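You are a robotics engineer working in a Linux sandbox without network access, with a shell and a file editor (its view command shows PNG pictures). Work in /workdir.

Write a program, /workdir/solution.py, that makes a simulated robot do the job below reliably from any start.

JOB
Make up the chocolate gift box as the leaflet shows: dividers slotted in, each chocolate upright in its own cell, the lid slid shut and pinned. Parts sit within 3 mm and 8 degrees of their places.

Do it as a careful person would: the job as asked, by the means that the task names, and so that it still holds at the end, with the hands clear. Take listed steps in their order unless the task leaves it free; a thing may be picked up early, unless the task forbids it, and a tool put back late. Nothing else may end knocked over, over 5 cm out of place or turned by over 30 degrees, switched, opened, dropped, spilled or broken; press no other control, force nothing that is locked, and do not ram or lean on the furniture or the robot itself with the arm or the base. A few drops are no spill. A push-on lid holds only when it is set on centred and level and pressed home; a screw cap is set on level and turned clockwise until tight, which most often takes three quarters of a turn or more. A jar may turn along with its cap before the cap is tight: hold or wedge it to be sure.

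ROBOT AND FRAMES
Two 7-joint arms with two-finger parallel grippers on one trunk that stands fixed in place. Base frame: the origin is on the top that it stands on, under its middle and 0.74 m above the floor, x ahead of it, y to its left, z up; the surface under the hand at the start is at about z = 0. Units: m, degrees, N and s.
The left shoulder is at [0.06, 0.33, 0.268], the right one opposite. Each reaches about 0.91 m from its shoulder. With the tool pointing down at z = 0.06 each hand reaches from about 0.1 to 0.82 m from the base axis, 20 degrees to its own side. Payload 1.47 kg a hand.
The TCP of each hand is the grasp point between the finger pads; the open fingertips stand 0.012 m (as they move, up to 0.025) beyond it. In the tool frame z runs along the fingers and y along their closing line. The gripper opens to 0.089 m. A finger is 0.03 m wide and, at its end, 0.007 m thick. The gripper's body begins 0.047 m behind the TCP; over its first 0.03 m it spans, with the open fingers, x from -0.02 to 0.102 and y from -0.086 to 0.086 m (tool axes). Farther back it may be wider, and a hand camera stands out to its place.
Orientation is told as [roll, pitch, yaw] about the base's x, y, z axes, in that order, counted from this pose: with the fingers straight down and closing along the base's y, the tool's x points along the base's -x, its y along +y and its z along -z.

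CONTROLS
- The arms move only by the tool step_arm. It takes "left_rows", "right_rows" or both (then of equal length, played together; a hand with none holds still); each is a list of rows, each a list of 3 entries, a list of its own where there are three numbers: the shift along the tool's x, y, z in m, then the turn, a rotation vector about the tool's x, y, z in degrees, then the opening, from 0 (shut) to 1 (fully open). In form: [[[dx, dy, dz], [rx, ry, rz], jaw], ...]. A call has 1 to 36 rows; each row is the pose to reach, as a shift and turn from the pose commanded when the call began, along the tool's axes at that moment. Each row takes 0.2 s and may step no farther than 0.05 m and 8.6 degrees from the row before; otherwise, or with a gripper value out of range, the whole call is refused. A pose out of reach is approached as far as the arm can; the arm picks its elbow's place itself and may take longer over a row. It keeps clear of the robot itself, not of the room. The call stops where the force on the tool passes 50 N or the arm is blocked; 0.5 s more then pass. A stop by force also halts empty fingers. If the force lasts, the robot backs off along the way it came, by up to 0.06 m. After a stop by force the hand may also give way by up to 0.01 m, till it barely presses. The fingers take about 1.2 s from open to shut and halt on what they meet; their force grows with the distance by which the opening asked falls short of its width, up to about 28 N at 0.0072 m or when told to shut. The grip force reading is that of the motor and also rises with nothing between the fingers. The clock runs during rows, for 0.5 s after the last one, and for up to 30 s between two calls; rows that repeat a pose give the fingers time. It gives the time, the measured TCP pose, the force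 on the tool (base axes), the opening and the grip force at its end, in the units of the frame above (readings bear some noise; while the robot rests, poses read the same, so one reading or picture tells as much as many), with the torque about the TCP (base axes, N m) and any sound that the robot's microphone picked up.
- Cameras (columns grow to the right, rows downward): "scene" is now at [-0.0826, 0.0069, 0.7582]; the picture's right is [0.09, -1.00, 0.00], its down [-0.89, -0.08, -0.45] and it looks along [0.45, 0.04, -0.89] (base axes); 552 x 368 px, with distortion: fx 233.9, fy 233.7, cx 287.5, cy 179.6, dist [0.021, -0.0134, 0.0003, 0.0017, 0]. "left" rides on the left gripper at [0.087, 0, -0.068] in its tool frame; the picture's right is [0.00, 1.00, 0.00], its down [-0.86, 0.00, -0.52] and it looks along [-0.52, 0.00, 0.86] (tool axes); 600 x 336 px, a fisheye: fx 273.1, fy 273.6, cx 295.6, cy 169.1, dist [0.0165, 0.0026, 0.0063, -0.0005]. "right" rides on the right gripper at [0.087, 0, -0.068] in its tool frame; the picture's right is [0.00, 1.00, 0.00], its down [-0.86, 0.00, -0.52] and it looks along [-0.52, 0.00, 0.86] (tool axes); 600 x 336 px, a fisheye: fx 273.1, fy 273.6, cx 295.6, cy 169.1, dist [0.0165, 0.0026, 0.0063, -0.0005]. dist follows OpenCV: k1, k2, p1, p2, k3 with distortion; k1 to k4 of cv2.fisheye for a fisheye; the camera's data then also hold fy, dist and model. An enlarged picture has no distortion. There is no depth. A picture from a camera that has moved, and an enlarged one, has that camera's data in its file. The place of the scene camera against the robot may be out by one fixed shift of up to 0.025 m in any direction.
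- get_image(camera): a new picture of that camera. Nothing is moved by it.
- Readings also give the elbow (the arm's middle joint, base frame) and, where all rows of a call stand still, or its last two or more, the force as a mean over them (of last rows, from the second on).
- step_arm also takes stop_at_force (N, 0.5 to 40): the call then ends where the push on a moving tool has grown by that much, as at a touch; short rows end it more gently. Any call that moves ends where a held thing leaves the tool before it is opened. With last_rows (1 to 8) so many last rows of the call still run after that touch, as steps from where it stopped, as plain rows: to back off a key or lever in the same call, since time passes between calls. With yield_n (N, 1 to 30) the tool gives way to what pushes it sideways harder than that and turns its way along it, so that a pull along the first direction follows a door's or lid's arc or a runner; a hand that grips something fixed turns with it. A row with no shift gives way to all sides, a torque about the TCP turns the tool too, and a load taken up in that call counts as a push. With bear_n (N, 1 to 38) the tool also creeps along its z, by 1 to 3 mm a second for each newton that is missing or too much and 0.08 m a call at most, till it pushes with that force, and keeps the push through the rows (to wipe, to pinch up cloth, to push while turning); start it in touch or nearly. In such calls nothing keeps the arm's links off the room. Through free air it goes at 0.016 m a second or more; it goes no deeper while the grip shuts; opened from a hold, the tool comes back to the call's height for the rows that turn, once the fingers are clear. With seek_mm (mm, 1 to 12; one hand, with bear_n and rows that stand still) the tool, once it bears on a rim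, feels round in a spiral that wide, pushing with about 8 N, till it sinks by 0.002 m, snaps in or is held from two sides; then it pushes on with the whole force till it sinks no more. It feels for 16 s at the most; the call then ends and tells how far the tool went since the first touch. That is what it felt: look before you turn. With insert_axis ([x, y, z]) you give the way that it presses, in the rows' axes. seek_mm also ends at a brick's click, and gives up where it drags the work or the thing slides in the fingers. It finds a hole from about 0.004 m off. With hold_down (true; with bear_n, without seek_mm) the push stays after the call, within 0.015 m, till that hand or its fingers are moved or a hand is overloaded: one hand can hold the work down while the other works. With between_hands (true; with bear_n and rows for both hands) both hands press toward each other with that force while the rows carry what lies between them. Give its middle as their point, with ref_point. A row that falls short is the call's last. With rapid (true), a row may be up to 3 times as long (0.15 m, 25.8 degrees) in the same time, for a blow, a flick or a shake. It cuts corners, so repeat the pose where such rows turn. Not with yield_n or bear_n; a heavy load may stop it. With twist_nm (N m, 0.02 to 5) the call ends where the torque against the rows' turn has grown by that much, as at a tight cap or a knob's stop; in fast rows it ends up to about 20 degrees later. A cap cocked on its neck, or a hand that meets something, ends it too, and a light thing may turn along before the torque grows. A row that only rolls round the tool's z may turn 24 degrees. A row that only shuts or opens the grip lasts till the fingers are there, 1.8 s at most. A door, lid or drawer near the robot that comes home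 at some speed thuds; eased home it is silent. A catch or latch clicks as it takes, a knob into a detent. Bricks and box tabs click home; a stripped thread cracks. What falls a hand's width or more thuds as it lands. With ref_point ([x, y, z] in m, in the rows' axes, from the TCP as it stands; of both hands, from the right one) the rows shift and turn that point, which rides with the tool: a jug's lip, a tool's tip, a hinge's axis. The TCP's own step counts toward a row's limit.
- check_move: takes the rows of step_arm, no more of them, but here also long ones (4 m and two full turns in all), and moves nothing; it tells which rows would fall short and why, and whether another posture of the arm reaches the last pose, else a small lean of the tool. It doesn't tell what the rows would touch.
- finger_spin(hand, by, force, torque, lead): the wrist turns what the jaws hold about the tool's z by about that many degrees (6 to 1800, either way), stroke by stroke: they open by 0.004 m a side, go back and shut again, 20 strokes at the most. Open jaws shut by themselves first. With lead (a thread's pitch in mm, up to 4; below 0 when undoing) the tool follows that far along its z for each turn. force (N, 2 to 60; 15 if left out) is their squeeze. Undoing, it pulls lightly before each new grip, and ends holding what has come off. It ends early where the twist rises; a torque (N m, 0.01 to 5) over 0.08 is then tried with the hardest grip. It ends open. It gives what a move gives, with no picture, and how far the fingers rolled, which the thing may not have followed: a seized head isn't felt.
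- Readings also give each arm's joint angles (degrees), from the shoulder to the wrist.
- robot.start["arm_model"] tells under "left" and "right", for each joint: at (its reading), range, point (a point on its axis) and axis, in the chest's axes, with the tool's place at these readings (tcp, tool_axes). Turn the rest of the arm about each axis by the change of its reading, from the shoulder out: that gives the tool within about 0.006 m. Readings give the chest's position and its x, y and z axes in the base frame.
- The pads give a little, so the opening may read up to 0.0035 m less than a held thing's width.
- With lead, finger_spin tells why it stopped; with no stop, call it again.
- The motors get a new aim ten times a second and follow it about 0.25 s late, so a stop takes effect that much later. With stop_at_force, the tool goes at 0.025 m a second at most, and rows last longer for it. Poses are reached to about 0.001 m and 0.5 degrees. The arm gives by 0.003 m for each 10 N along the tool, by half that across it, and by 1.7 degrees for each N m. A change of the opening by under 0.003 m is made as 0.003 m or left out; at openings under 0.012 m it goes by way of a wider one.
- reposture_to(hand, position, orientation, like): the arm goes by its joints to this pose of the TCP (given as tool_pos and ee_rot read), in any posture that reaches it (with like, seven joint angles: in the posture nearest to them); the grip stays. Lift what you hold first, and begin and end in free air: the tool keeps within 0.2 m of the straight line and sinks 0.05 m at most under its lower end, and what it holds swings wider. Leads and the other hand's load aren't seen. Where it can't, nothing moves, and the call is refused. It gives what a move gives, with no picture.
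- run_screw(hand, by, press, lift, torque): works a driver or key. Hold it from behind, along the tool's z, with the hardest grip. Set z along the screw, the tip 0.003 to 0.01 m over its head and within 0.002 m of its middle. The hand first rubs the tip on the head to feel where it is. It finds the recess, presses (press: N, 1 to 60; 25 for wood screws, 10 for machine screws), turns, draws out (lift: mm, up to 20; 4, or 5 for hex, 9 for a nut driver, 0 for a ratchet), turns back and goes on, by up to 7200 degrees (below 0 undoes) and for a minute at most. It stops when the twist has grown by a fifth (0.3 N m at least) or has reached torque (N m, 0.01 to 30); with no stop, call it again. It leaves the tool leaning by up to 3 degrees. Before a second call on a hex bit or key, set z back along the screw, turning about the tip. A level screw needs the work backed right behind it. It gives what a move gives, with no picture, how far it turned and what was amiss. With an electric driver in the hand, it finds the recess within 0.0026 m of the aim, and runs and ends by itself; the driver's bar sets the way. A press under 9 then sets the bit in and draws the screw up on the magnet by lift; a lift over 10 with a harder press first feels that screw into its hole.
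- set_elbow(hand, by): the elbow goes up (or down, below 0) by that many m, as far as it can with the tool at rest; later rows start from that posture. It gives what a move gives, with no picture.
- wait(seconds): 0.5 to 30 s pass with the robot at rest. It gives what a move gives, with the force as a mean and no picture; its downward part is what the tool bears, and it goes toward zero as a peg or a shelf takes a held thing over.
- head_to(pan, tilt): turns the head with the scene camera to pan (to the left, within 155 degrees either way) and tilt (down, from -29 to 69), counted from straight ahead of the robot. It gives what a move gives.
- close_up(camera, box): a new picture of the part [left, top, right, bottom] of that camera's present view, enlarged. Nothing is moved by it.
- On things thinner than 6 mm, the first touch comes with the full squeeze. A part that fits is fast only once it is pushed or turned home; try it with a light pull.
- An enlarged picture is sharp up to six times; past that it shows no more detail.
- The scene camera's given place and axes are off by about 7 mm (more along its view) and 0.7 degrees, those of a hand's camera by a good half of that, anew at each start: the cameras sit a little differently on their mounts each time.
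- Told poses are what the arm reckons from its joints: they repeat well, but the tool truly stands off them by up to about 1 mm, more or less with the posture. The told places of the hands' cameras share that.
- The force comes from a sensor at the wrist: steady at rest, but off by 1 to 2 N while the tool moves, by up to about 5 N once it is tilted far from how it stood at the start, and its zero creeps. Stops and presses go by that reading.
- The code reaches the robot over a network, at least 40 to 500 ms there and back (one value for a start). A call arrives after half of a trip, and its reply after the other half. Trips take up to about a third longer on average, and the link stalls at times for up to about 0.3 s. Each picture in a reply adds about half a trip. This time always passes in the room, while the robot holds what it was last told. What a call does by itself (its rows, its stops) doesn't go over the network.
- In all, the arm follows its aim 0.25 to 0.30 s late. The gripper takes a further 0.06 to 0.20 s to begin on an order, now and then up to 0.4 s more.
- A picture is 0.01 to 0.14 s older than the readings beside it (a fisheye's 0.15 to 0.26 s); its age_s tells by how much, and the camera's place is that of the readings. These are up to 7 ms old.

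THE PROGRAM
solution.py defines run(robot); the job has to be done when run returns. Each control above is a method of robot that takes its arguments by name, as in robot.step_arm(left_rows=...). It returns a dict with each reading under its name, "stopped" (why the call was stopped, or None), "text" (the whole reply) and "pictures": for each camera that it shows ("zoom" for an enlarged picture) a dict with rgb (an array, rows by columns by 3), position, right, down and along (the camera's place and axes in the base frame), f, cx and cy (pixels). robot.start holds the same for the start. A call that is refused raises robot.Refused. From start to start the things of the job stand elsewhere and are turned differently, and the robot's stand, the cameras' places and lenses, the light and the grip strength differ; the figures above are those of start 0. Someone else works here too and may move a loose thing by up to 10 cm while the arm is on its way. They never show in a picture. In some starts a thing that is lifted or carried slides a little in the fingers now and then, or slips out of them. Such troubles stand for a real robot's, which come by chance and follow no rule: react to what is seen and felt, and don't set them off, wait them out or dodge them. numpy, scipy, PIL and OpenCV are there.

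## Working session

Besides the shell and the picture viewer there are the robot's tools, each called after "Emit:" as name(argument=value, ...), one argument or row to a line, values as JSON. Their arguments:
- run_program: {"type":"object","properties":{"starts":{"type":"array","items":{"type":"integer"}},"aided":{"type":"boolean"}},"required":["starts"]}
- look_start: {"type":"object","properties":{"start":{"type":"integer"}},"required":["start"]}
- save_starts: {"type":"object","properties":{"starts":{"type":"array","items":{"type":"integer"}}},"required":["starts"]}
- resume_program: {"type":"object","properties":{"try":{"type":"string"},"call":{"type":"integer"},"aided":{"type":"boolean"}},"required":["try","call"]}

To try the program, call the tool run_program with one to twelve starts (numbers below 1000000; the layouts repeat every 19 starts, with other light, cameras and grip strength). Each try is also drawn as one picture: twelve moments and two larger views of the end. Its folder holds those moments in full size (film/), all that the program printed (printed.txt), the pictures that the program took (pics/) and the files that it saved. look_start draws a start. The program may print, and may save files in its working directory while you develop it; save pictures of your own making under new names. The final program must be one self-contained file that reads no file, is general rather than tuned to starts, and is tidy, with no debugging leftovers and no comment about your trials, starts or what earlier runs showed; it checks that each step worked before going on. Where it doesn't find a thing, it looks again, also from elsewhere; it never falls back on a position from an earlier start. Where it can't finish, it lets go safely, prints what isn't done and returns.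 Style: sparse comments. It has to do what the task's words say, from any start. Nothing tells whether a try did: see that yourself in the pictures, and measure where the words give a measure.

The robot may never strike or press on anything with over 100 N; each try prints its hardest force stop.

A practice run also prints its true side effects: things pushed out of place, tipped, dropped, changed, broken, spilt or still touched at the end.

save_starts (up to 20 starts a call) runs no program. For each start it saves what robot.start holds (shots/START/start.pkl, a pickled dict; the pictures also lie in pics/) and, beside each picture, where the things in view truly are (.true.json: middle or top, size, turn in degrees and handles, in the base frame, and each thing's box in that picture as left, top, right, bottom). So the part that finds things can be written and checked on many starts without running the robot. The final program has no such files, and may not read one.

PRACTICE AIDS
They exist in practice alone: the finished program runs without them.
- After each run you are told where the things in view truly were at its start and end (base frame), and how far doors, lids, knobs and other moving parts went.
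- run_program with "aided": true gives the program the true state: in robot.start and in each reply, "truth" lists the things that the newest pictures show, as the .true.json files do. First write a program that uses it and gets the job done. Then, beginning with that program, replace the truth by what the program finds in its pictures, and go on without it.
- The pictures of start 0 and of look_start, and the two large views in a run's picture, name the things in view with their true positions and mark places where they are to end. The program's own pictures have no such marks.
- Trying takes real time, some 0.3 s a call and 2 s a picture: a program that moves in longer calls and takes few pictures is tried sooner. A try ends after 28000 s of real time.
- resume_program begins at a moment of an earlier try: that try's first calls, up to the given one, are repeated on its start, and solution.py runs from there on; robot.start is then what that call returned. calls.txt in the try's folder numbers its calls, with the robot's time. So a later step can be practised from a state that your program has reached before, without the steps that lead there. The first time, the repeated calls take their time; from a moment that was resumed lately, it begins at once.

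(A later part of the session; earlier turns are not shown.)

```bash
cd /workdir && cat src/35_round.py src/37_boards.py src/40_plan.py
```

```text
# ---------------------------------------------------------------- round things in pictures

def spiral(count):
    """Directions spread evenly over the sphere."""
    z = np.linspace(1, -1, count)
    return np.array([math.sqrt(1 - h * h) * toward(137.508 * k) + h * Z for k, h in enumerate(z)])


DIRECTIONS = spiral(2500)
ROUND = (3 * MM, 3 * MM, 3 * MM, 8, 8, 0.01)


def level(T):
    """The same pose of a round thing, with its y axis level."""
    return pose(T[:3, 3], rot(heading(T[:3, 2]) * Z) @ rot(angle_between(T[:3, 2], Z) * Y))


def outline(view, colours, middle, radius):
    """Lines of sight along the outline of the thing that is seen in the direction of middle."""
    tones = np.nan_to_num(view.tones[::2, ::2])
    pixels = np.stack(np.meshgrid(*[np.arange(0, n, 2) for n in view.size]), -1)
    away = norm(np.cross(view.rays(pixels), middle - view.eye)) / radius
    alike, solid = coloured(tones, colours), ~coloured(tones, "table")
    labels = np.uint8(np.select([alike & (away < 0.6), alike & (away < 1.3) | solid & (away < 0.8), away < 1.8],
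                                [cv2.GC_FGD, cv2.GC_PR_FGD, cv2.GC_PR_BGD], cv2.GC_BGD))
    if np.sum(labels == cv2.GC_FGD) < 30:
        return None
    image = np.uint8(np.clip(128 + np.dstack([120 * np.tanh(2.5 * tones[..., :2]), 50 * tones[..., 2]]), 0, 255))
    cv2.grabCut(image, labels, None, np.zeros((1, 65)), np.zeros((1, 65)), 4, cv2.GC_INIT_WITH_MASK)
    mask = cv2.morphologyEx(labels & 1, cv2.MORPH_OPEN, cv2.getStructuringElement(cv2.MORPH_ELLIPSE, (7, 7)))
    contours = cv2.findContours(mask, cv2.RETR_EXTERNAL, cv2.CHAIN_APPROX_NONE)[0]
    return view.rays(2.0 * max(contours, key=len)[:, 0]) if contours else None


def tangent_planes(view, rays, distance, screens):
    """Outward normals of the planes of sight that graze an outline where nothing stands in front of it."""
    sight = unit(rays.mean(0))
    around = rot(np.arange(0, 360, 5)[:, None] * sight) @ unit(np.cross(sight, view.T[:3, 0]))
    reach = rays / (rays @ sight)[:, None] @ around.T
    beside = view.eye + distance * rays[reach.argmax(0)] + 1.2 * MM * around
    return unit(around - reach.max(0)[:, None] * sight)[view.sees(beside, screens)]


def fit_tangents(shape, normals, eyes, axes):
    """For each direction of a round shape's axis: its foot's place between the planes, and the share that it touches."""
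    wanted = (normals * eyes).sum(1) - shape.extent(axes @ normals.T)
    weight = np.ones_like(wanted)
    for tolerance in np.geomspace(3 * MM, 0.35 * MM, 8):
        weighted = weight[:, None] * normals.T
        feet = np.linalg.solve(weighted @ normals + 1e-9 * np.eye(3), weighted @ wanted[..., None])[..., 0]
        weight = 1 / (1 + ((feet @ normals.T - wanted) / tolerance) ** 2)
    return feet, weight.mean(1)


def pin_guesses(views, middles):
    """For each direction of the pin's axis: its head's place, and how much the pictures show a shaft there."""
    across = [np.eye(3) - np.outer(*[unit(middle - view.eye)] * 2) for view, middle in zip(views, middles)]
    head = np.linalg.solve(sum(across), sum(a @ view.eye for a, view in zip(across, views)))
    shaft = head - DIRECTIONS[:, None] * np.linspace(0.015, 0.036, 8)[:, None]
    scores = 0
    for view in views:
        slope = cv2.morphologyEx(view.image, cv2.MORPH_GRADIENT, np.ones((9, 9))).max(2)
        side = 2.35 * MM * unit(np.cross(DIRECTIONS, head - view.eye))[:, None]
        edged = sum(np.minimum(sample(slope, view.project(shaft + sign * side)), 0.25) for sign in (-1, 1))
        scores += ((0.3 + edged) * coloured(sample(view.tones, view.project(shaft)), "tan wood cream")).mean(1)
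    return np.tile(head, (len(DIRECTIONS), 1)), scores / len(views) / 2


def outline_near(view, kind, near, radius=0.035):
    T, score = Mosaic([view], near[2], near - radius, near + radius, MM).best_match(kind.patches)
    rays = outline(view, kind.colours, T[:3, 3] + near[2] * Z, kind.shape.radius) if score > 0.2 else None
    if rays is None:
        raise Setback(f"the {kind.name} is not where it was")
    return rays


def fit_round(views, outlines, kind, near, screens):
    """The pose of a chocolate or the pin, the share of its edges that is found, and its lead over other poses."""
    if kind is PIN:
        places, scores = pin_guesses(views, [view.eye + rays.mean(0) for view, rays in zip(views, outlines)])
    else:
        normals = [tangent_planes(view, rays, norm(near - view.eye), screens) for view, rays in zip(views, outlines)]
        eyes = np.repeat([view.eye for view in views], [len(n) for n in normals], 0)
        places, scores = fit_tangents(kind.shape, np.concatenate(normals), eyes, DIRECTIONS)
    picks = [0]
    for _ in range(5):
        picks.append(np.where((DIRECTIONS @ DIRECTIONS[picks].T).max(1) < (0.997 if kind is PIN else 0.95), scores, 0).argmax())
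    fits = []
    for k in picks:
        T, share = fit_edges(views, kind.shape, pose(places[k], upright_along(DIRECTIONS[k])), ROUND, 2 * MM, screens)
        fits.append((share + scores[(DIRECTIONS @ T[:3, 2]) > 0.995].max(), share, T))
    best, share, T = max(fits, key=lambda fit: fit[0])
    return T, share, best - max([score for score, _, other in fits if angle_between(other[:3, 2], T[:3, 2]) > 20], default=0)


def strange_grain(view, known):
    """The picture's grain without the edges of the known things."""
    grain = view.grain()
    for thing in known:
        points, directions = thing.shape.edges(apply(inv(thing.T), view.eye))
        dashes = apply(thing.T, points[:, None] + directions[:, None] * [[-2 * MM], [2 * MM]])
        dashes = dashes[view.sees(dashes.mean(1), screens_of(other for other in known if other is not thing))]
        cv2.polylines(grain, np.int32(view.project(dashes).round()), False, (0, 0), 4)
    return grain


def find_among(views, kind, known, places):
    """The pose of a round thing near one of the places, among the known things, and the share of its edges that is found."""
    random = np.random.default_rng(0)
    outlines = [np.array(kind.shape.edges(0.22 * rot(tilt * Y) @ Z)) for tilt in range(2, 184, 4)]
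    outlines = np.array([edges[:, np.linspace(0, edges.shape[1] - 1, 48).astype(int)] for edges in outlines])
    signs = [np.float32(np.dstack([strange_grain(view, known), coloured(view.tones, kind.colours)])) for view in views]

    def scores(view, signs, places, axes):
        sight = unit(view.eye - places)
        across = unit(np.cross(axes, sight))
        tilts = np.degrees(np.arccos(np.clip((sight * axes).sum(1), -1, 1)))
        points, directions = outlines[np.int32(tilts / 4)].swapaxes(0, 1) @ np.stack([np.cross(across, axes), across, axes], 1)
        pixels, ahead, inside = (view.project(places[:, None] + p) for p in (points, points + MM * directions, 0.7 * points))
        return (with_grain(sample(signs, pixels), ahead - pixels) + 0.1 * sample(signs, inside)[..., 2]).mean(1)

    x, fits = np.stack([random.choice(places, 30000), random.choice(DIRECTIONS, 30000)], 1), []
    for scale in np.geomspace(4, 0.7, 10):
        x = x[np.all([thing.shape.distance(apply(inv(thing.T), x[:, 0])) > 0.6 * kind.shape.radius for thing in known], 0)]
        x[:, 1] = unit(x[:, 1])
        total = sum(scores(view, cv2.GaussianBlur(sign, (0, 0), scale), *x.swapaxes(0, 1)) for view, sign in zip(views, signs))
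        best = x[np.argsort(-total)[:150]]
        x = np.repeat(best, 30, 0) + random.normal(0, scale, (4500, 2, 3)) * [[MM], [0.3]] * random.random((4500, 1, 1)) ** 2
    note("among", round(total.max() / len(views), 2))
    T = pose(best[0, 0], upright_along(best[0, 1]))
    return fit_edges(views, kind.shape, T, ROUND, 2 * MM, screens_of(known))
# ---------------------------------------------------------------- dividers in pictures

SLOTS = [pose((0, y * MM, 18.8 * MM)) for y in (-63, 63, -21, 21)]


def divider_in(view, slot):
    """The divider that stands in a slot of the rack, told by the ends and notches along its top, or None."""
    run, shifts = np.arange(-0.1, 0.1, 0.25 * MM), np.arange(-0.018, 0.018, 0.25 * MM)
    top = apply(slot, run[:, None] * X + grid(ys=(-0.6, 0, 0.6), zs=(9.8,))[:, None])
    slope = norm(np.gradient(sample(view.image, view.project(top)).mean(0), axis=0))
    for kind in DIVIDERS:
        marks = [(kind.shape.half - 0.3 * MM, 5, 1)] + [(notch, 25, 2) for notch in kind.shape.notches_on_top]
        scores = np.min([weight * np.interp(shifts + sign * at, run, ndimage.maximum_filter1d(slope, window))
                         for at, window, weight in marks for sign in (-1, 1)], 0)
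        if scores.max() > 0.04:
            return Thing(kind, flat_pose(*apply(slot, shifts[scores.argmax()] * X)[:2], heading(slot[:3, 0]), SLOTS[0][2, 3]))
    return None


def slide_of(view, divider):
    """How far a held divider has slid along its length, by where its colour ends in the picture."""
    eye = apply(inv(divider.T), view.eye)
    outward, half = np.sign(eye[0]) * X, divider.shape.half
    run = np.arange(-0.03, 0.015, 0.25 * MM)[:, None]
    line = (half + run) * outward + grid(ys=(-0.6, 0, 0.6), zs=[8.85 * np.sign(half - abs(eye[0]))])[:, None]
    tints = raw_tones(sample(view.image, view.project(apply(divider.T, line))).mean(0))[:, :2]
    likeness = np.clip(0.13 - norm(tints - np.median(tints[:70], 0)), -0.02, 0.02)
    return run[np.cumsum(likeness).argmax()] * outward


def stray_signs(view, known):
    """For each pixel: whether it shows a divider's wood (1), a known thing (0) or neither (-1), and its grain."""
    tan = coloured(view.tones, "tan")
    told = view.covered(known, 1.5 * MM) | np.isnan(view.tones[..., 0])
    grain = view.grain() * ~view.covered([thing for thing in known if thing.kind in DIVIDERS], MM)[..., None]
    signs = np.float32(np.dstack([np.where(told, 0, 2.0 * tan - 1), grain]))
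    signs[[0, -1]] = signs[:, [0, -1]] = 0
    return signs


def stray_poses(x):
    """Poses from places and from roll, pitch and yaw."""
    poses = np.tile(np.eye(4), (len(x), 1, 1))
    poses[:, :3, 3], poses[:, :3, :3] = x[:, :3], Rotation.from_euler("xyz", x[:, 3:], degrees=True).as_matrix()
    return poses


def stray_scores(view, signs, shape, poses):
    run = np.linspace(-0.97, 0.97, 18) * shape.half / MM
    face, rims = carried(poses, grid(run, zs=(-6, 0, 6))), view.project(carried(poses, grid(run, (-1.5, 1.5), (-9.85, 9.85))))
    sight = abs(unit(view.eye - poses[:, None, :3, 3]) @ poses[:, :3, :3])[:, 0]
    edged = with_grain(sample(signs, rims)[..., 1:].mean(1), rims[:, -1] - rims[:, 3])
    return sample(signs, view.project(face))[..., 0].mean(1) * (sight @ (0, 1, 0.15)) + 0.7 * edged


def find_stray(views, kind, known):
    """The pose of a divider that the pictures show apart from the known things, and the share of its edges that is found."""
    random = np.random.default_rng(0)
    signs, seeds = [stray_signs(view, known) for view in views], []
    for view, sign in zip(views, signs):
        rays = view.rays(np.argwhere(cv2.erode(sign[..., 0], None) > 0)[:, ::-1])
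        seeds += list(view.eye + rays * (random.uniform(0, 0.035, (len(rays), 1)) - view.eye[2]) / rays[:, 2:])
    if len(seeds) < 50:
        raise Setback(f"the {kind.name} is nowhere to be seen")
    fits = []
    for roll in (0, 90):
        x = np.c_[random.choice(seeds, 12000), random.normal((roll, 0, 0), (0, 3, 999), (12000, 3))]
        x[:, :3] += stray_poses(x)[:, :3, 0] * random.uniform(-0.07, 0.07, (len(x), 1))
        for scale in np.geomspace(4, 0.5, 12):
            poses = stray_poses(x)
            scores = sum(stray_scores(view, cv2.GaussianBlur(sign, (0, 0), scale), kind.shape, poses) for view, sign in zip(views, signs))
            scores += 50 * np.minimum(carried(poses, kind.shape.hulls[0])[..., 2].min(1), 0)
            best = x[np.argsort(-scores)[:60]]
            x = np.repeat(best, 40, 0) + random.normal(0, scale, (2400, 6)) * (MM, MM, MM, 3, 1, 0.8) * random.random((2400, 1))
        fits += [fit_edges(views, kind.shape, stray_poses(best)[0] @ pose(axes=rot(flip * X)), (3 * MM, 2 * MM, 2 * MM, 5, 2, 2),
                           2 * MM, screens_of(known)) for flip in (0, 180)]
    note("stray", [round(f[1], 2) for f in fits])
    # Notches show poorly on one that stands, but it hardly ever lands upside down.
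    return max(fits, key=lambda fit: fit[1] - 0.1 * (fit[0][2, 2] < -0.9))


def roll_of(T):
    return math.degrees(math.atan2(T[2, 1], T[2, 2]))
# ---------------------------------------------------------------- moving about

ALL_ROUND = unit([v for v in itertools.product((-1, 0, 1), (-1, 0, 1), (-1, 0)) if any(v)])
TUCKED = np.array([0, -35, 0, 132, 0, 83, 0.0])


class Room:
    """What is known to stand where, as a map of heights with a cell for each mm."""

    CORNER, CELLS = np.array([-0.6, -1.3]), (1700, 2600)

    def __init__(self, hands):
        bases = [pose(hand.chain.shoulder * (1, 1, 0)) for hand in hands]
        self.fixtures = [Thing(MAST, pose()), Thing(MAST_FOOT, pose(-0.01 * X))]
        self.fixtures += [Thing(kind, base) for base in bases for kind in (ARM_BASE, ARM_FOOT)]
        self.zones = [Thing(KEEP_OUT, base) for base in bases]
        self.things = []
        self.low, self.high = np.array([-0.06, -1.0]), np.array([0.95, 1.0])
        self.maps = {}

    def all(self, *kinds):
        return [thing for thing in self.things if thing.kind in kinds]

    def forget(self, things):
        gone = list(things)
        self.things = [thing for thing in self.things if thing not in gone]

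    def cells(self, points):
        return np.clip(np.round((points[..., :2] - self.CORNER) / MM), 0, np.subtract(self.CELLS, 1)).astype(np.int32)

    def heights(self, margin, without):
        things = [thing for thing in self.zones + self.fixtures + self.things if thing not in without]
        key = margin, self.low.tobytes(), self.high.tobytes(), *(thing.T.tobytes() for thing in things)
        if key not in self.maps:
            # Walls to the right of the table and behind it; what has not been seen may be tall.
            heights = np.full(self.CELLS, 0 if self.things else 270, np.int16)
            (_, right), (far, left) = self.cells(self.low + margin + 15 * MM), self.cells(self.high - margin - 15 * MM)
            heights[:, left + 50:] = 270
            heights[:, :right] = heights[far:] = 2000
            hulls = [apply(thing.T, hull) for thing in things for hull in thing.shape.hulls]
            for hull in sorted(hulls, key=lambda hull: hull[:, 2].max()):
                outline, top = cv2.convexHull(self.cells(hull)[:, ::-1].copy()), round(hull[:, 2].max() / MM)
                cv2.polylines(cv2.fillConvexPoly(heights, outline, top), [outline], True, top, max(1, round(2 * margin / MM)))
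            self.maps = dict([*self.maps.items()][-7:] + [(key, heights)])
        return self.maps[key]

    def headroom(self, points, margin=0.0, without=()):
        """How far each point is above whatever stands within margin of it."""
        cells = self.cells(points)
        return points[..., 2] - self.heights(margin, without)[cells[..., 0], cells[..., 1]] * MM


def carried(poses, points):
    """The points of the tool's frame at each of the tool poses."""
    return points @ poses[:, :3, :3].transpose(0, 2, 1) + poses[:, None, :3, 3]


def raised(poses, by):
    """Tool poses moved upward in the plane between the fingers."""
    poses = np.array(poses)
    across = poses[..., :3, 1]
    poses[..., :3, 3] += by * unit(Z - across[..., 2:] * across)
    return poses


class Mover:
    """Moves one arm at a time, clear of the room and of the other arm."""

    def __init__(self, robot):
        self.robot = robot
        self.hands = self.right, self.left = Hand(robot, "right"), Hand(robot, "left")
        self.room = Room(self.hands)

    def other(self, hand):
        return self.left if hand is self.right else self.right

    def hands_for(self, point):
        """Both hands, first the one that works more easily at this point."""
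        def effort(hand):
            past_mast = norm(np.linspace(hand.chain.shoulder, point)[:, :2]).min() < min(0.13, norm(point[:2]) - 0.01)
            return abs(norm((point - hand.chain.shoulder)[:2]) - 0.35) + 0.15 * past_mast

        return sorted(self.hands, key=effort)

    def hand_clear(self, poses, gap, margin=12 * MM, above=12 * MM, without=()):
        fingers, body = hand_points(round(gap, 3))
        clear = self.room.headroom(carried(poses, fingers), margin, without).min(1) > above
        clear[clear] = self.room.headroom(carried(poses[clear], body), max(margin, 6 * MM), without).min(1) > max(above, 5 * MM)
        return clear

    def arm_clear(self, hand, q, other_q, margin=15 * MM):
        T, balls = hand.chain.balls(q)
        skin = balls[:, LOWER_ARM, None] + (BALL_RADII[LOWER_ARM, None, None] + margin) * ALL_ROUND
        clear = self.room.headroom(skin).min((1, 2)) > 0
        others = self.other(hand).chain.balls(other_q)[1]
        for a, b, theirs in ((WHOLE_ARM, WHOLE_ARM, others), (WRIST_AND_HAND, UPPER_ARM, balls), (CAMERA, FOREARM, balls)):
            gaps = norm(balls[:, a, None] - theirs[:, None, b]) - BALL_RADII[a, None] - BALL_RADII[b]
            clear &= gaps.min((1, 2)) > margin + 20 * MM * (theirs is others)
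        return clear

    def postures(self, hand, poses, other_q=None):
        """For each tool pose a posture with the arm clear, or NaN."""
        other_q = self.parking(self.other(hand)) if other_q is None else other_q
        postures = np.full((len(poses), 7), np.nan)
        for swivel in (0, 30, -30, 60, -60):
            todo = np.flatnonzero(np.isnan(postures[:, 0]))
            if len(todo):
                q, good = hand.chain.posture(poses[todo], swivel)
                good &= (hand.chain.slack(q) > 8) & (abs(q[:, 5]) > 12) & (q[:, 3] > 52) & self.arm_clear(hand, q, other_q)
                postures[todo[good]] = q[good]
        return postures

    def parking(self, hand):
        """The folded posture that is turned farthest out of the way."""
        q = np.tile(TUCKED, (10, 1))
        q[:, 0] = np.arange(-80, 20, 10)
        balls = hand.chain.balls(q)[1][:, LOWER_ARM.start:]
        clearance = (balls[..., 1] - BALL_RADII[LOWER_ARM.start:]).min(1) - self.room.low[1]
        return q[np.minimum(clearance, 0.055).argmax()]

    def way_clear(self, hand, a, b):
        count = max(2, math.ceil(abs(b - a).max() / 2.5))
        q = a + np.linspace(0, 1, count + 1)[1:-1, None] * (b - a)
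        T = hand.chain.forward(q)[0]
        clear = self.arm_clear(hand, q, self.other(hand).q, 7 * MM)
        clear[:3] = True
        start, end = hand.chain.forward([a, b])[0][:, :3, 3]
        clear &= norm(T[:, None, :3, 3] - np.linspace(start, end)).min(1) < 0.17
        clear &= T[:, 2, 3] > min(start[2], end[2]) - 0.04
        clear &= self.hand_clear(T, hand.gap, 6 * MM, 8 * MM)
        if hand.load:
            clear &= self.room.headroom(carried(T @ hand.load.T, hand.load.shape.points), 6 * MM).min(1) > 8 * MM
        return clear.all()

    def route(self, hand, q, refused):
        """Postures by way of which the arm gets to q, or None."""
        def stages(q):
            lifted, reached = hand.chain.solve([shifted(hand.chain.tool_at(q), up * Z) for up in (0.06, 0.16)], q)
            tucked = np.r_[q[0] + q[2], TUCKED[1:6], q[6]]
            return [*lifted[reached & (hand.chain.slack(lifted) > 3)], tucked]

        back = hand.trail[-2:-4:-1] if refused else []
        out, into = stages(hand.q), stages(q)[::-1]
        stops = [stop for stop in (*back, *out, (out[-1] + into[0]) / 2, *into) if all(norm(stop - other) > 2 for other in refused)]
        stops = [hand.q, *stops, q]
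        clear = functools.cache(lambda i, j: self.way_clear(hand, stops[i], stops[j]))
        for count in range(6):
            for via in itertools.combinations(range(1, len(stops) - 1), count):
                if all(clear(i, j) for i, j in itertools.pairwise((0, *via, len(stops) - 1))):
                    return [stops[k] for k in via] + [q]
        return None

    def follow(self, hand, goal, q):
        """Takes the hand through free air to the goal; tells whether it got there."""
        refused = []
        while len(refused) < 5 and (route := self.route(hand, q, refused)):
            try:
                for stop in route:
                    hand.swing(goal if stop is q else hand.chain.tool_at(stop), stop)
                    hand.trail.append(stop)
                return norm(offset(goal, hand.T)[:3]) < 5 * MM
            except self.robot.Refused:
                if stop is q:
                    break
                refused.append(stop)
        return False

    def park(self, hand):
        q = self.parking(hand)
        if abs(hand.q - q)[[1, 3, 5]].max() > 8 or abs((hand.q - q)[[0, 2]].sum()) > 8:
            q[6] = np.clip(hand.q[6], -150, 150)
            self.follow(hand, hand.chain.tool_at(q), q)

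    def way_out(self, poses, gap, least):
        """How far the hand has to rise from each pose to be in free air; infinite if that is too far."""
        rises = np.full(len(poses), np.inf)
        for rise in least * np.array([1, 1.8, 2.6]):
            todo = np.flatnonzero(np.isinf(rises))
            rises[todo[self.hand_clear(raised(poses[todo], rise), gap, 7 * MM, 9 * MM)]] = rise
        return rises

    def reach(self, hand, poses, costs=0.0, above=0.0, gap=None):
        """Takes the hand to the cheapest and nearest of the poses, or that far above it; returns its number."""
        poses, costs, gap = np.array(poses), costs + np.zeros(len(poses)), hand.gap if gap is None else gap
        order = np.argsort(costs, kind="stable")[:np.isfinite(costs).sum()]
        other, failed = self.other(hand), []
        for batch in np.split(order, range(200, len(order), 200)):
            rises = self.way_out(poses[batch], gap, above)
            batch, rises = batch[np.isfinite(rises)], rises[np.isfinite(rises)]
            postures = self.postures(hand, poses[batch], other.q if other.load else None)
            efforts = costs[batch] + 50 * rises + (abs(postures - hand.q) * (1, 1, 1, 1, 1, 1, 0.5)).max(1) / 90 + abs(postures[:, 2]) / 60
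            for k in np.argsort(efforts)[:np.isfinite(efforts).sum()]:
                if len(failed) > 15 or any(abs(postures[k] - other).max() < 12 for other in failed):
                    continue
                goal = poses[batch[k]]
                q, reached = hand.chain.solve(raised(goal, rises[k]), postures[k])
                if reached[0] and hand.chain.slack(q[0]) > 4:
                    if not other.load:
                        self.park(other)
                    if gap != hand.gap:
                        hand.jaws(gap)
                    if self.follow(hand, raised(goal, rises[k]), q[0]) and (not above or hand.can_reach(goal)):
                        if rises[k] > above:
                            hand.move(raised(goal, above), step=0.005, stop_at_force=3)
                        return batch[k]
                    failed.append(postures[k])
        raise NoWay(f"the {hand.side} hand finds no free way")

    def look(self, hand, target, radius, distance, slants=(0,), cost=lambda eye, side: 0):
        """A picture of all within radius of the target, at one of the slants from the vertical."""
        poses, costs = [], []
        for (rank, slant), side, extra in itertools.product(enumerate(slants), range(0, 360, 15), (0, 0.05)):
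            poses.append(hand.chain.looking_at(target, distance + extra, side, slant))
            costs.append(rank + 20 * extra + cost((poses[-1] @ hand.chain.camera)[:3, 3], side))
        self.reach(hand, poses, np.array(costs), gap=FULL_OPENING)
        hand.rest()
        return hand.picture_of(target, radius)
```

```bash
cd /workdir && cat src/50_find.py src/60_handle.py
```

```text
# ---------------------------------------------------------------- finding things

ON_TABLE = (0.01, 0.01, 0.7 * MM, 0.2, 0.2, 3)
ANYHOW = (0.01, 0.01, 0.01, 0.5, 0.5, 3)


def kind_at(views, middle):
    """Which chocolate, if not the pin, the pictures show at a place."""
    ball = middle + 14 * MM * DIRECTIONS[::10]
    near = [view for view in views if view.sees(ball).mean() > 0.8] or views

    def share(colours):
        return max(view.shows(colours, ball).mean() for view in near)

    signs = {MOSS: share("green"), TOADSTOOL: 2 * share("red"), ACORN: 50 * share("gold"),
             STUMP: share("bark brown wood"), SNOWDROP: 0.15}
    kind = max(signs, key=signs.get)
    return PIN if kind is TOADSTOOL and share("red") < 0.35 else kind


def table_extent(views, room):
    mosaic = Mosaic(views, 0, room.low, room.high, 5 * MM)
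    table = np.float32(coloured(mosaic.tones, "table"))
    _, labels, stats, _ = cv2.connectedComponentsWithStats(np.uint8(cv2.blur(table, (7, 7)) > 0.5))
    large = 1 + np.flatnonzero(stats[1:, cv2.CC_STAT_AREA] > 0.15 * stats[1:, cv2.CC_STAT_AREA].max())
    return np.percentile(mosaic.points[np.isin(labels, large), :2], (0.2, 99.8), axis=0)


class Finder(Mover):
    """Finds the things with the hands' cameras."""

    def __init__(self, robot):
        super().__init__(robot)
        self.box, self.views, self.surveys = None, [], 0

    def overview(self, hand, x, y):
        poses = []
        for dx, turn in itertools.product((0, 0.04, -0.04, 0.08), (0, 20, -20, 180)):
            poses.append(hand.chain.looking_at((x + dx, y, 0), 0.46, turn - 90 * hand.chain.sense, 0))
        self.reach(hand, poses, 2.0 * np.arange(len(poses)), gap=FULL_OPENING)
        hand.rest()
        return hand.picture(np.array([0, -0.13, 1]), 37)

    def find_table(self):
        """Finds the table's edges and colour, each arm keeping to its own side."""
        views = []
        for hand in self.hands:
            hand.move(shifted(hand.aim, max(0.0, 0.34 - hand.aim[2, 3]) * Z))
        for hand in self.hands:
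            goal = pose(hand.chain.shoulder + (0.34, 0, 0.09), tool_axes(180, 15))
            if not self.follow(hand, goal, hand.chain.posture(goal)[0][0]):
                raise Setback("the arms cannot get to look at the table")
            hand.rest()
            hand.table_tint = table_tint([hand.picture(Z, 35)])
            views.append(hand.picture(np.array([0, -0.2, 1]), 55))
        (_, self.room.low[1]), self.room.high = table_extent(views, self.room)

    def spot(self, views, kind, yaws=(0,), near=None, without=(), z=0.0):
        """The thing of this kind, standing at height z, that the pictures show best, and how well it matches."""
        low, high = (self.room.low, self.room.high) if near is None else (near[:2] - 0.25, near[:2] + 0.25)
        T, _ = Mosaic(views, z + kind.z, low, high, 4 * MM, without).best_match(kind.patches, yaws)
        size = norm(kind.shape.points[:, :2]).max() + 0.03
        mosaic = Mosaic(views, z + kind.z, T[:2, 3] - size, T[:2, 3] + size, size / 130, without)
        T, score = mosaic.best_match(kind.patches, heading(T[:3, 0]) + np.arange(-3, 4) if len(yaws) > 1 else yaws)
        return Thing(kind, shifted(T, z * Z)), score

    def box_in(self, view, spread=ON_TABLE, heights=(0,)):
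        """The box's pose from one picture taken from above."""
        box, score = best_of(self.spot([view], BOX, range(0, 180, 5), self.box.middle, z=z) for z in heights)
        fits = [fit_edges([view], BOX.shape, box.T @ flat_pose(0, 0, turn, z), spread)
                for turn in (0, 90, 180, 270) for z in (-spread[2] / 2, 0, spread[2] / 2)]
        T, share = max(fits, key=lambda fit: fit[1] + 0.04 * view.hand.calibrated * fit[0][:3, 0] @ self.box.T[:3, 0])
        note("box_in", round(score, 2), np.reshape([f[1] for f in fits], (4, -1)).max(1))
        if score < 0.4 or share < 0.5:
            raise Setback("the box is not where it was")
        return T

    def calibrate(self, hand):
        """Finds the errors of the hand's camera mount and joints, from pictures of the box from all sides."""
        doubt = np.r_[[4 * MM] * 3, [0.3] * 3, [0.15] * 7, 0.02, 0.02, 5]
        noise = np.array([0.15 * MM, 0.15 * MM, 0.25 * MM, 0.06, 0.06, 0.04])
        sightings = []

        def adopt(x):
            mount, hand.offsets, box = np.split(x * doubt, (6, 13))
            hand.mount = nudged(np.eye(4), mount)
            return flat_pose(*self.box.T[:2, 3] + box[:2], heading(self.box.T[:3, 0]) + box[2])

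        def misses(x):
            box = adopt(x)
            return np.concatenate([x, *(offset(box, view.locate() @ seen) / noise for view, seen in sightings)])

        for radius, distance, slants in ((0.135, 0.3, (0, 12)), (0.11, 0.22, (38, 28))):
            sides = []
            for _ in range(3):
                view = self.look(hand, self.box.middle, radius, distance, slants,
                                 lambda _, side: sum(max(0, 110 - abs(wrap(side - other))) for other in sides) / 10)
                sides.append(heading(hand.T[:3, 0]))
                if len(sightings) < 3:
                    self.box.T = self.box_in(view, ANYHOW, np.arange(-0.024, 0.025, 0.006))
                T, _ = fit_edges([view], BOX.shape, fit_edges([view], BOX.shape, self.box.T, ANYHOW)[0], ANYHOW, 1.5 * MM)
                sightings.append((view, inv(view.T) @ T))
            fit = least_squares(misses, np.zeros(16), method="lm")
            note("cal worst %.1f" % abs(fit.fun).max())
            if abs(fit.fun).max() > 6:
                adopt(np.zeros(16))
                raise Setback(f"the {hand.side} camera's pictures of the box disagree")
            self.box.T = adopt(fit.x)
        hand.rest()
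        hand.aim, hand.calibrated = hand.T, True
        note("cal", hand.side, mm(hand.mount), hand.offsets, mm(self.box.T)[[0, 1, 5]])

    def survey(self):
        """Looks over the whole table, each time from other places."""
        room = self.room
        dx, dy = ((0, 0), (0.06, 0.06), (-0.05, -0.05))[self.surveys % 3]
        self.surveys += 1
        ys = np.linspace(room.low[1] + 0.25, room.high[1] - 0.25, 4) + dy
        x = np.clip(room.high[0] - 0.44, 0.24, 0.32) + dx
        self.views = [self.overview(hand, x, y) for hand, part in zip(self.hands, (ys[:2], ys[:1:-1])) for y in part]
        self.take_stock()

    def take_stock(self):
        """Notes what the survey's pictures show."""
        room, views, things = self.room, self.views, []
        for view in views:
            view.locate()
        searches = {BOX: range(0, 180, 5), LEAFLET: range(-60, 61, 3), RACK: range(0, 180, 5), LID: range(0, 360, 4),
                    SLAB: range(0, 90, 5), HOLDER: (0,)}
        for kind, yaws in searches.items():
            thing, score = self.spot(views, kind, yaws, without=[t for t in things if t.kind is not LID])
            note(kind.name, round(score, 2), mm(thing.T)[[0, 1, 5]])
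            if score > 0.45 * sum(patch[3] for patch in kind.patches):
                things.append(thing)
            elif kind is BOX:
                raise Setback("the box is nowhere to be seen")
        things += [Thing(RACK_FULL, t.T) for t in things if t.kind is RACK]
        gaudy = [t for t in things if t.kind in (BOX, LEAFLET)] + room.fixtures
        wooden = [t for t in things if t.kind in (RACK_FULL, HOLDER)] + [Thing(BAR, t.T) for t in things if t.kind is LID]
        shiny = [t for t in things if t.kind in (LID, SLAB)]
        low = np.array([table_extent(views, room)[0, 0], room.low[1]])
        for colours, least, without in (("green red gold", 0.2, gaudy), ("gold brown bark wood tan cream", 0.42, gaudy + wooden),
                                        ("pale cream", 0.5, gaudy + wooden + shiny)):
            mosaic = Mosaic(views, 16 * MM, low + (0.01 + 0.04 * ("pale" in colours), 0.01), room.high - 0.02, 2 * MM, without)
            for _ in range(12):
                for thing in things:
                    mosaic.erase(thing.T[:3, 3], (thing.kind in SMALL) * 20 * MM)
                T, score = mosaic.best_match([patch(colours, (-11, 11), (-11, 11), 14)])
                if score < least:
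                    break
                middle = T[:3, 3] + 16 * MM * Z
                things.append(Thing(kind_at(views, middle), pose(middle)))
                note(things[-1].kind.name, round(score, 2), mm(T)[[0, 1]])
        if self.box and self.box.T[:3, 0] @ things[0].T[:3, 0] < 0:
            things[0].T = things[0].T @ flat_pose(0, 0, 180)
        room.things, self.box = things, things[0]

    def screens(self, thing):
        return screens_of(other for other in self.room.things + self.room.fixtures if other is not thing)

    def with_either_hand(self, thing, action):
        for hand in self.hands_for(thing.middle):
            with contextlib.suppress(NoWay):
                return action(hand)
        raise NoWay(f"neither hand can get at the {thing.kind.name}")

    def look_down_on(self, thing, radius):
        return self.with_either_hand(thing, lambda hand: self.look(hand, thing.middle, radius, 0.28, (0, 10, 20, 35)))

    def find_box(self, hand):
        self.box.T = self.box_in(self.look(hand, self.box.middle, 0.135, 0.3, (0, 12)))

    def inspect(self, hand, thing, slants=(55, 45, 30, 15)):
        """Finds the pose of a chocolate or the pin from close pictures, taken from different sides."""
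        middle, views, outlines = thing.T[:3, 3], [], []
        steps = np.arange(0.02, 0.15, 0.008)[:, None]

        def cost(eye, side):
            sight = unit(eye - middle)
            hidden = self.room.headroom(middle - 0.01 * Z + steps * sight, 12 * MM, [thing]).min() < 0
            behind = np.maximum(middle + 0.029 * Z - steps[:5] * sight, (-9, -9, 0.013))
            cluttered = self.room.headroom(behind, 12 * MM, [thing]).min() < 0
            return 6 * hidden + 2 * cluttered + sum(max(0, 55 - angle_between(sight, view.eye - middle)) / 3 for view in views)

        while len(views) < 4:
            views.append(self.look(hand, middle, 0.05, 0.21, slants, cost))
            outlines.append(outline_near(views[-1], thing.kind, middle))
            if len(views) > 1:
                T, share, lead = fit_round(views, outlines, thing.kind, middle, self.screens(thing))
                note("inspect", thing.kind.name, mm(T)[:3], "tilt %.0f share %.2f lead %.2f" % (angle_between(T[:3, 2], Z), share, lead))
                if share > 0.55 and lead > 0.12 * (3.9 - len(views)):
                    thing.T = pose(T[:3, 3]) if angle_between(T[:3, 2], Z) < 7 and thing.kind is not PIN else level(T)
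                    return
        raise Setback(f"the pictures of the {thing.kind.name} disagree")
# ---------------------------------------------------------------- handling things

HOVER = 0.05
HEADINGS = np.arange(0, 360, 20)
NEARLY = (2 * MM, 2 * MM, 1.5 * MM, 0.5, 0.5, 1)
PINCHED = (MM, 0.7 * MM, MM, 0.3, 0.5, 0.5)
STANDING = (2 * MM, 2 * MM, 0.1 * MM, 0.2, 0.05, 1)


def moved_with(T, old, new):
    return new @ inv(old) @ T


class Grips:
    """Tool poses in a thing's frame that have a point of it between the fingers: aside from their middle, at a depth from their tips."""

    def __init__(self, point, width, yaws, leans=(0,), asides=(0,), depths=(0,)):
        turns = np.array([pose(point, tool_axes(yaw, lean)) for yaw in yaws for lean in leans])
        slides = np.array([pose((-aside * MM, 0, depth * MM - fingertip(width))) for aside in asides for depth in depths])
        self.poses, self.width = (turns[:, None] @ slides).reshape(-1, 4, 4), width
        self.yaw, self.lean, self.aside, self.depth = np.array(list(itertools.product(yaws, leans, asides, depths)), float).T
        self.costs, self.hand = np.zeros(len(self.poses)), None


def plain_grips(thing, yaws=range(0, 360, 10), depths=(5, 2)):
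    """Grips from above on a round thing, whichever way it lies; first the deep and narrow ones."""
    for depth, width in itertools.product(depths, 2 * thing.shape.radius + np.array([1, 5]) * MM):
        grips = Grips((0, 0, 0), width, yaws, range(-30, 46, 15), (0, -5, 5, -9, 9, -12, 12), (depth,))
        grips.poses = inv(thing.T) @ pose(thing.T[:3, 3] if thing.kind is PIN else thing.middle) @ grips.poses
        points = abs(carried(np.linalg.inv(grips.poses), thing.shape.points))
        needed = 2 * np.where(points[..., 0] < 15 * MM, points[..., 1], 0).max(1)
        grips.costs = abs(grips.lean) / 30 + abs(grips.aside) / 5 + np.minimum(abs(needed - width) / MM, 8)
        grips.costs[abs(grips.poses[:, 2, 1]) > (0.8 if thing.kind is PIN else 1)] = np.inf
        yield grips


class Handler(Finder):
    """Takes things up and puts them down."""

    def refit(self, views, thing, spread=NEARLY, screens=(), reach=3 * MM, shifts=((0, 0, 0),), least=0.45):
        fits = [fit_edges(views, thing.shape, thing.T @ pose(shift), spread, reach, screens) for shift in shifts]
        T, share = max(fits, key=lambda fit: fit[1] - 10 * norm(offset(thing.T, fit[0])[:3]))
        note("refit", thing.kind.name, mm(inv(thing.T) @ T), round(share, 2))
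        if share < least:
            raise Setback(f"the {thing.kind.name} is not where it should be")
        thing.T = T

    def crowding(self, poses, gap, without=()):
        """A cost for how near the open hand comes to other things at these poses."""
        costs = np.full(len(poses), np.inf)
        free = np.flatnonzero((poses[:, 2, 2] < -0.4) & (abs(poses[:, 2, 1]) < 0.55))
        for margin, cost in ((1.5 * MM, 4), (4 * MM, 1.5), (9 * MM, 0)):
            free = free[self.hand_clear(poses[free], gap, margin, MM, without)]
            costs[free] = cost + 6 * abs(poses[free, 2, 1])
        return costs

    def approach(self, thing, grips, play, later=()):
        """Takes an open hand above the thing; returns the hand and the grip that it is to take.

        With that grip the hand can take the thing to a pose out of each of the later sets.
        """
        poses, gap = thing.T @ grips.poses, grips.width + play
        costs = grips.costs + self.crowding(poses, gap, [thing])

        def go(hand):
            usable = np.isfinite(costs) & (grips.hand in (None, hand))
            for places in later:
                goals = (np.reshape(places, (-1, 1, 4, 4)) @ grips.poses[usable]).reshape(-1, 4, 4)
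                fine = (self.postures(hand, goals)[:, 3] < 177) & self.hand_clear(goals, gap, 8 * MM, 0, self.room.things)
                usable[usable] = fine.reshape(len(places), -1).any(0)
            return hand, self.reach(hand, poses, np.where(usable, costs, np.inf), HOVER, gap)

        hand, k = self.with_either_hand(thing, go)
        hand.rest()
        note("approach", thing.kind.name, hand.side, *[v[k % len(v)] for v in (grips.yaw, grips.lean, grips.aside, grips.depth)], "cost %.1f" % costs[k])
        return hand, grips.poses[k]

    def sight(self, hand, thing):
        """Corrects a thing's place on the table by a picture from the hand that is about to take it."""
        seen = Thing(thing.kind, thing.T)
        view = hand.picture_of(thing.middle, 0.12 if thing is self.box else 0.04)
        self.refit([view], seen, (2 * MM, 2 * MM, 2 * MM, 1, 1, 0.01), self.screens(thing), least=0.4)
        line, change = seen.T[:3, 3] - view.eye, seen.T[:3, 3] - thing.T[:3, 3]
        thing.T = shifted(thing.T, change - line * change[2] / line[2])
        check(thing)

    def lower(self, hand, goal, last=0.015, force=2.5):
        """Goes down to the goal, feeling its way over the last part; returns how much is left."""
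        if hand.aim[2, 3] > goal[2, 3] + last + MM:
            hand.move(raised(goal, last), step=0.015)
        hand.move(goal, step=0.003, stop_at_force=force)
        return hand.T[2, 3] - goal[2, 3] if hand.stopped else 0.0

    def pinch(self, hand, thing, grip, width, squeeze):
        if self.lower(hand, thing.T @ grip, 0.03) > 1.5 * MM:
            raise Setback(f"the fingers met something beside the {thing.kind.name}")
        gap = hand.gap
        for more in (0, 4 * MM, 8 * MM):
            hand.jaws(max(0.0, width - squeeze - more), dwell=4)
            if hand.opening > hand.gap + 2 * MM:
                break
        note("grasp", thing.kind.name, round(width, 4), hand.opening, hand.squeeze, hand.force)
        if not hand.gap + 1.2 * MM < hand.opening < width + 4 * MM:
            hand.jaws(gap, dwell=3)
            raise Setback(f"the fingers missed the {thing.kind.name}")

    def grasp(self, hand, thing, grip, width, squeeze):
        self.pinch(hand, thing, grip, width, squeeze)
        hand.taken_at = hand.T
        hand.load = Thing(thing.kind, shifted(inv(grip), offset(hand.T, thing.T @ grip)[:3] * (1, 0, 1)))
        self.room.forget([thing])
        self.lift(hand)

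    def lift(self, hand):
        rise = np.nan_to_num(self.way_out(hand.aim[None], hand.opening, HOVER)[0], posinf=HOVER)
        if hand.move(raised(hand.aim, 0.01), raised(hand.aim, rise), step=0.015):
            raise Setback(f"the {hand.side} hand was stopped as it rose")

    def let_go(self, hand, by):
        hand.load = None
        hand.jaws(hand.opening + by, dwell=3)
        self.lift(hand)

    def put_back(self, hand):
        self.reach(hand, [hand.taken_at], above=HOVER)
        self.lower(hand, hand.taken_at, 0.025)
        self.let_go(hand, 10 * MM)

    def hand_over(self, giver, grip):
        """Passes a divider to the other hand, which takes it by this grip; returns that hand."""
        taker, kind = self.other(giver), giver.load.kind
        places = np.array([pose(point, rot(yaw * Z) @ rot(roll * X)) for point in grid((300, 360), (-150, 0, 150), (170, 220))
                           for yaw in range(0, 360, 20) for roll in range(0, 360, 45)])
        gives, takes = places @ inv(giver.load.T), places @ grip
        costs = -5 * norm(places[:, :2, 3] - self.box.T[:2, 3])
        for hand, poses in ((giver, gives), (taker, takes)):
            inward = -poses[:, 1, 2] * np.sign(hand.chain.shoulder[1])
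            costs += np.where((inward > 0.5) & (poses[:, 2, 2] < 0.1), -10 * inward, np.inf)
            costs[np.isfinite(costs)] += np.nan_to_num(abs(self.postures(hand, poses[np.isfinite(costs)])[:, 2]) / 30, nan=np.inf)
        self.reach(giver, gives, costs)
        goal, back = giver.T @ giver.load.T @ grip, pose(-0.13 * Z)
        self.reach(taker, [goal @ back], gap=0.025)
        try:
            if taker.move(goal, step=0.005, stop_at_force=5):
                raise Setback("the hands cannot come together")
            taker.jaws(0, dwell=4)
            note("handover", taker.opening, taker.force, giver.opening, giver.force, mm(goal))
            if taker.opening < 1.2 * MM:
                raise Setback(f"the {taker.side} hand missed the {kind.name}")
            giver.load, taker.load = None, Thing(kind, inv(grip))
            giver.jaws(0.04, dwell=3)
            giver.move(giver.aim @ back, step=0.02)
        finally:
            taker.move(goal @ back, step=0.02)
        return taker

    def push(self, hand, start, way, yaws, force):
        """Sets the shut fingers' tips at start and pushes along the way, till the force is reached."""
        poses = Grips(start, 0, yaws).poses
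        goal = poses[self.reach(hand, poses, above=HOVER, gap=0)]
        if self.lower(hand, goal, 0.03) == 0 or way[2] < 0:
            hand.move(shifted(goal, way), step=0.002, stop_at_force=force)
        hand.move(shifted(hand.aim, -3 * MM * unit(way)))
        self.lift(hand)

    def drag(self, thing, grips, place, squeeze):
        """Draws a thing over the table to a place."""
        grips.costs += self.crowding(place @ grips.poses, grips.width + 9 * MM, [thing])
        hand, grip = self.approach(thing, grips, 9 * MM, [[place]])
        self.sight(hand, thing)
        self.pinch(hand, thing, grip, grips.width, squeeze)
        hand.move(place @ grip, step=0.003, stop_at_force=8)
        note("DRAGGED", thing.kind.name, mm(thing.T), mm(place), hand.force, hand.opening)
        thing.T = hand.T @ inv(grip)
        self.let_go(hand, 9 * MM)

    def draw_out(self, thing):
        """Draws a round thing by its top to where there is more room for the fingers."""
        foot = np.r_[thing.middle[:2], apply(thing.T, thing.shape.points)[:, 2].min() + 4 * MM]

        def tightness(way):
            points = foot + np.linspace(way / 4, way, 4)
            return sum(np.sum(self.room.headroom(points, radius, [thing]) < 0) / radius ** 2 for radius in (0.012, 0.02, 0.03, 0.045))

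        for way in sorted((0.04 * toward(angle) for angle in HEADINGS), key=tightness)[:5]:
            for grips in plain_grips(thing, heading(way) + np.array([70, 90, 110, 250, 270, 290]), (-1, -4, -7)):
                with contextlib.suppress(NoWay):
                    return self.drag(thing, grips, shifted(thing.T, way), 4.5 * MM)
        raise Setback(f"there is no room for the fingers beside the {thing.kind.name}")

    def free_spots(self, hand, radius):
        """Places on the bare table with room around them, where the hand works easily."""
        room = self.room
        spots = np.array([(x, y, MM) for x in np.arange(0.14, room.high[0] - 0.05, 0.02)
                          for y in np.arange(room.low[1] + 0.1, room.high[1] - 0.1, 0.02)])
        spots = spots[room.headroom(spots, radius) > 0]
        costs = abs(norm((spots - hand.chain.shoulder)[:, :2]) - 0.36) + 0.3 * norm(spots - self.box.middle)
        costs += 0.1 * (room.headroom(spots, radius + 0.025) < 0) + 0.15 * (room.headroom(spots + 0.1 * Z, radius + 0.09) < 0)
        picks = []
        while len(picks) < 6 and np.isfinite(costs).any():
            picks.append(spots[costs.argmin()] * (1, 1, 0))
            costs[norm(spots - picks[-1]) < 0.06] = np.inf
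        if not picks:
            raise NoWay("there is no free spot on the table")
        return picks

    def awkwardness(self, spot):
        """For a thing that lies at the spot with its top to each of the headings: how hard it is to take from that side."""
        poses = np.array([pose(spot + 0.03 * Z, tool_axes(side, 48)) for side in HEADINGS])
        easy = np.any([self.postures(hand, poses)[:, 3] < 172 for hand in self.hands], 0) & self.hand_clear(poses, 0.04, above=MM)
        return ndimage.convolve1d(1.0 - easy, (0.5, 1, 2, 1, 0.5), mode="wrap")

    def set_down(self, hand, tilt_cost=lambda tilt: 0):
        """Puts a thing on a free spot, at the tilt that costs least and so that it is easy to take again."""
        load, poses, costs = hand.load, [], []
        for lean in range(-40, 66, 5):
            held = Thing(load.kind, pose(axes=tool_axes(0, lean)) @ load.T)
            foot = np.r_[held.middle[:2], apply(held.T, held.shape.points)[:, 2].min()]
            for drop in (0.3, 2, 4, 6, 9, 12):
                poses.append(pose(drop * MM * Z - foot, tool_axes(0, lean)))
                costs.append(tilt_cost(held.tilt) + drop / 3 + abs(lean) / 40 + 100 * abs(held.T[2, 0]) * (load.kind in DIVIDERS))
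        spots = self.free_spots(hand, 0.08 if load.kind in DIVIDERS else 0.045)
        places = np.array([flat_pose(*spot[:2], yaw) for spot in spots for yaw in HEADINGS])
        poses = (places.reshape(-1, 1, 4, 4) @ poses).reshape(-1, 4, 4)
        costs = np.add.outer(np.arange(len(places)) / 60, costs).ravel() + self.crowding(poses, hand.opening + 12 * MM)
        tops = (poses[:, :3, :3] @ load.T[:3, 2]).reshape(len(spots), -1, 3)
        costs += np.concatenate([(abs(top[:, 2]) < 0.6) * np.interp(heading(top), HEADINGS, self.awkwardness(spot), period=360)
                                 for spot, top in zip(spots, tops)])
        goal = poses[self.reach(hand, poses, costs, HOVER)]
        self.lower(hand, goal, 0.03, 2)
        thing = Thing(load.kind, hand.T @ load.T)
        note("set down", mm(thing.T)[:3], "tilt %.0f" % thing.tilt, "drop %.1f" % (apply(thing.T, thing.shape.points)[:, 2].min() * 1e3))
        self.let_go(hand, 12 * MM)
        self.room.things.append(thing)
        return thing

    def take_round(self, thing, choices):
        """Takes up a chocolate or the pin, by the first of the choices of grips that allows it; returns the hand, or None."""
        for grips in choices:
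            with contextlib.suppress(NoWay):
                hand, grip = self.approach(thing, grips, 9 * MM)
                self.sight(hand, thing)
                width = min(grips.width, np.ptp(thing.shape.points @ grip[:3, 1]))
                self.grasp(hand, thing, grip, width, (6 if thing.kind is PIN else 4.5) * MM)
                return hand
        return None

    def take_upright(self, thing, final_grips, other_grips, tilt_cost):
        """Takes up a round thing by one of its final grips, first setting it down anew for as long as none is possible."""
        for _ in range(6):
            self.with_either_hand(thing, lambda hand: self.inspect(hand, thing))
            if hand := self.take_round(thing, final_grips(thing)):
                return hand
            if hand := self.take_round(thing, other_grips(thing)):
                thing = self.set_down(hand, tilt_cost)
            else:
                self.draw_out(thing)
        raise Setback(f"the {thing.kind.name} cannot be taken upright")
```

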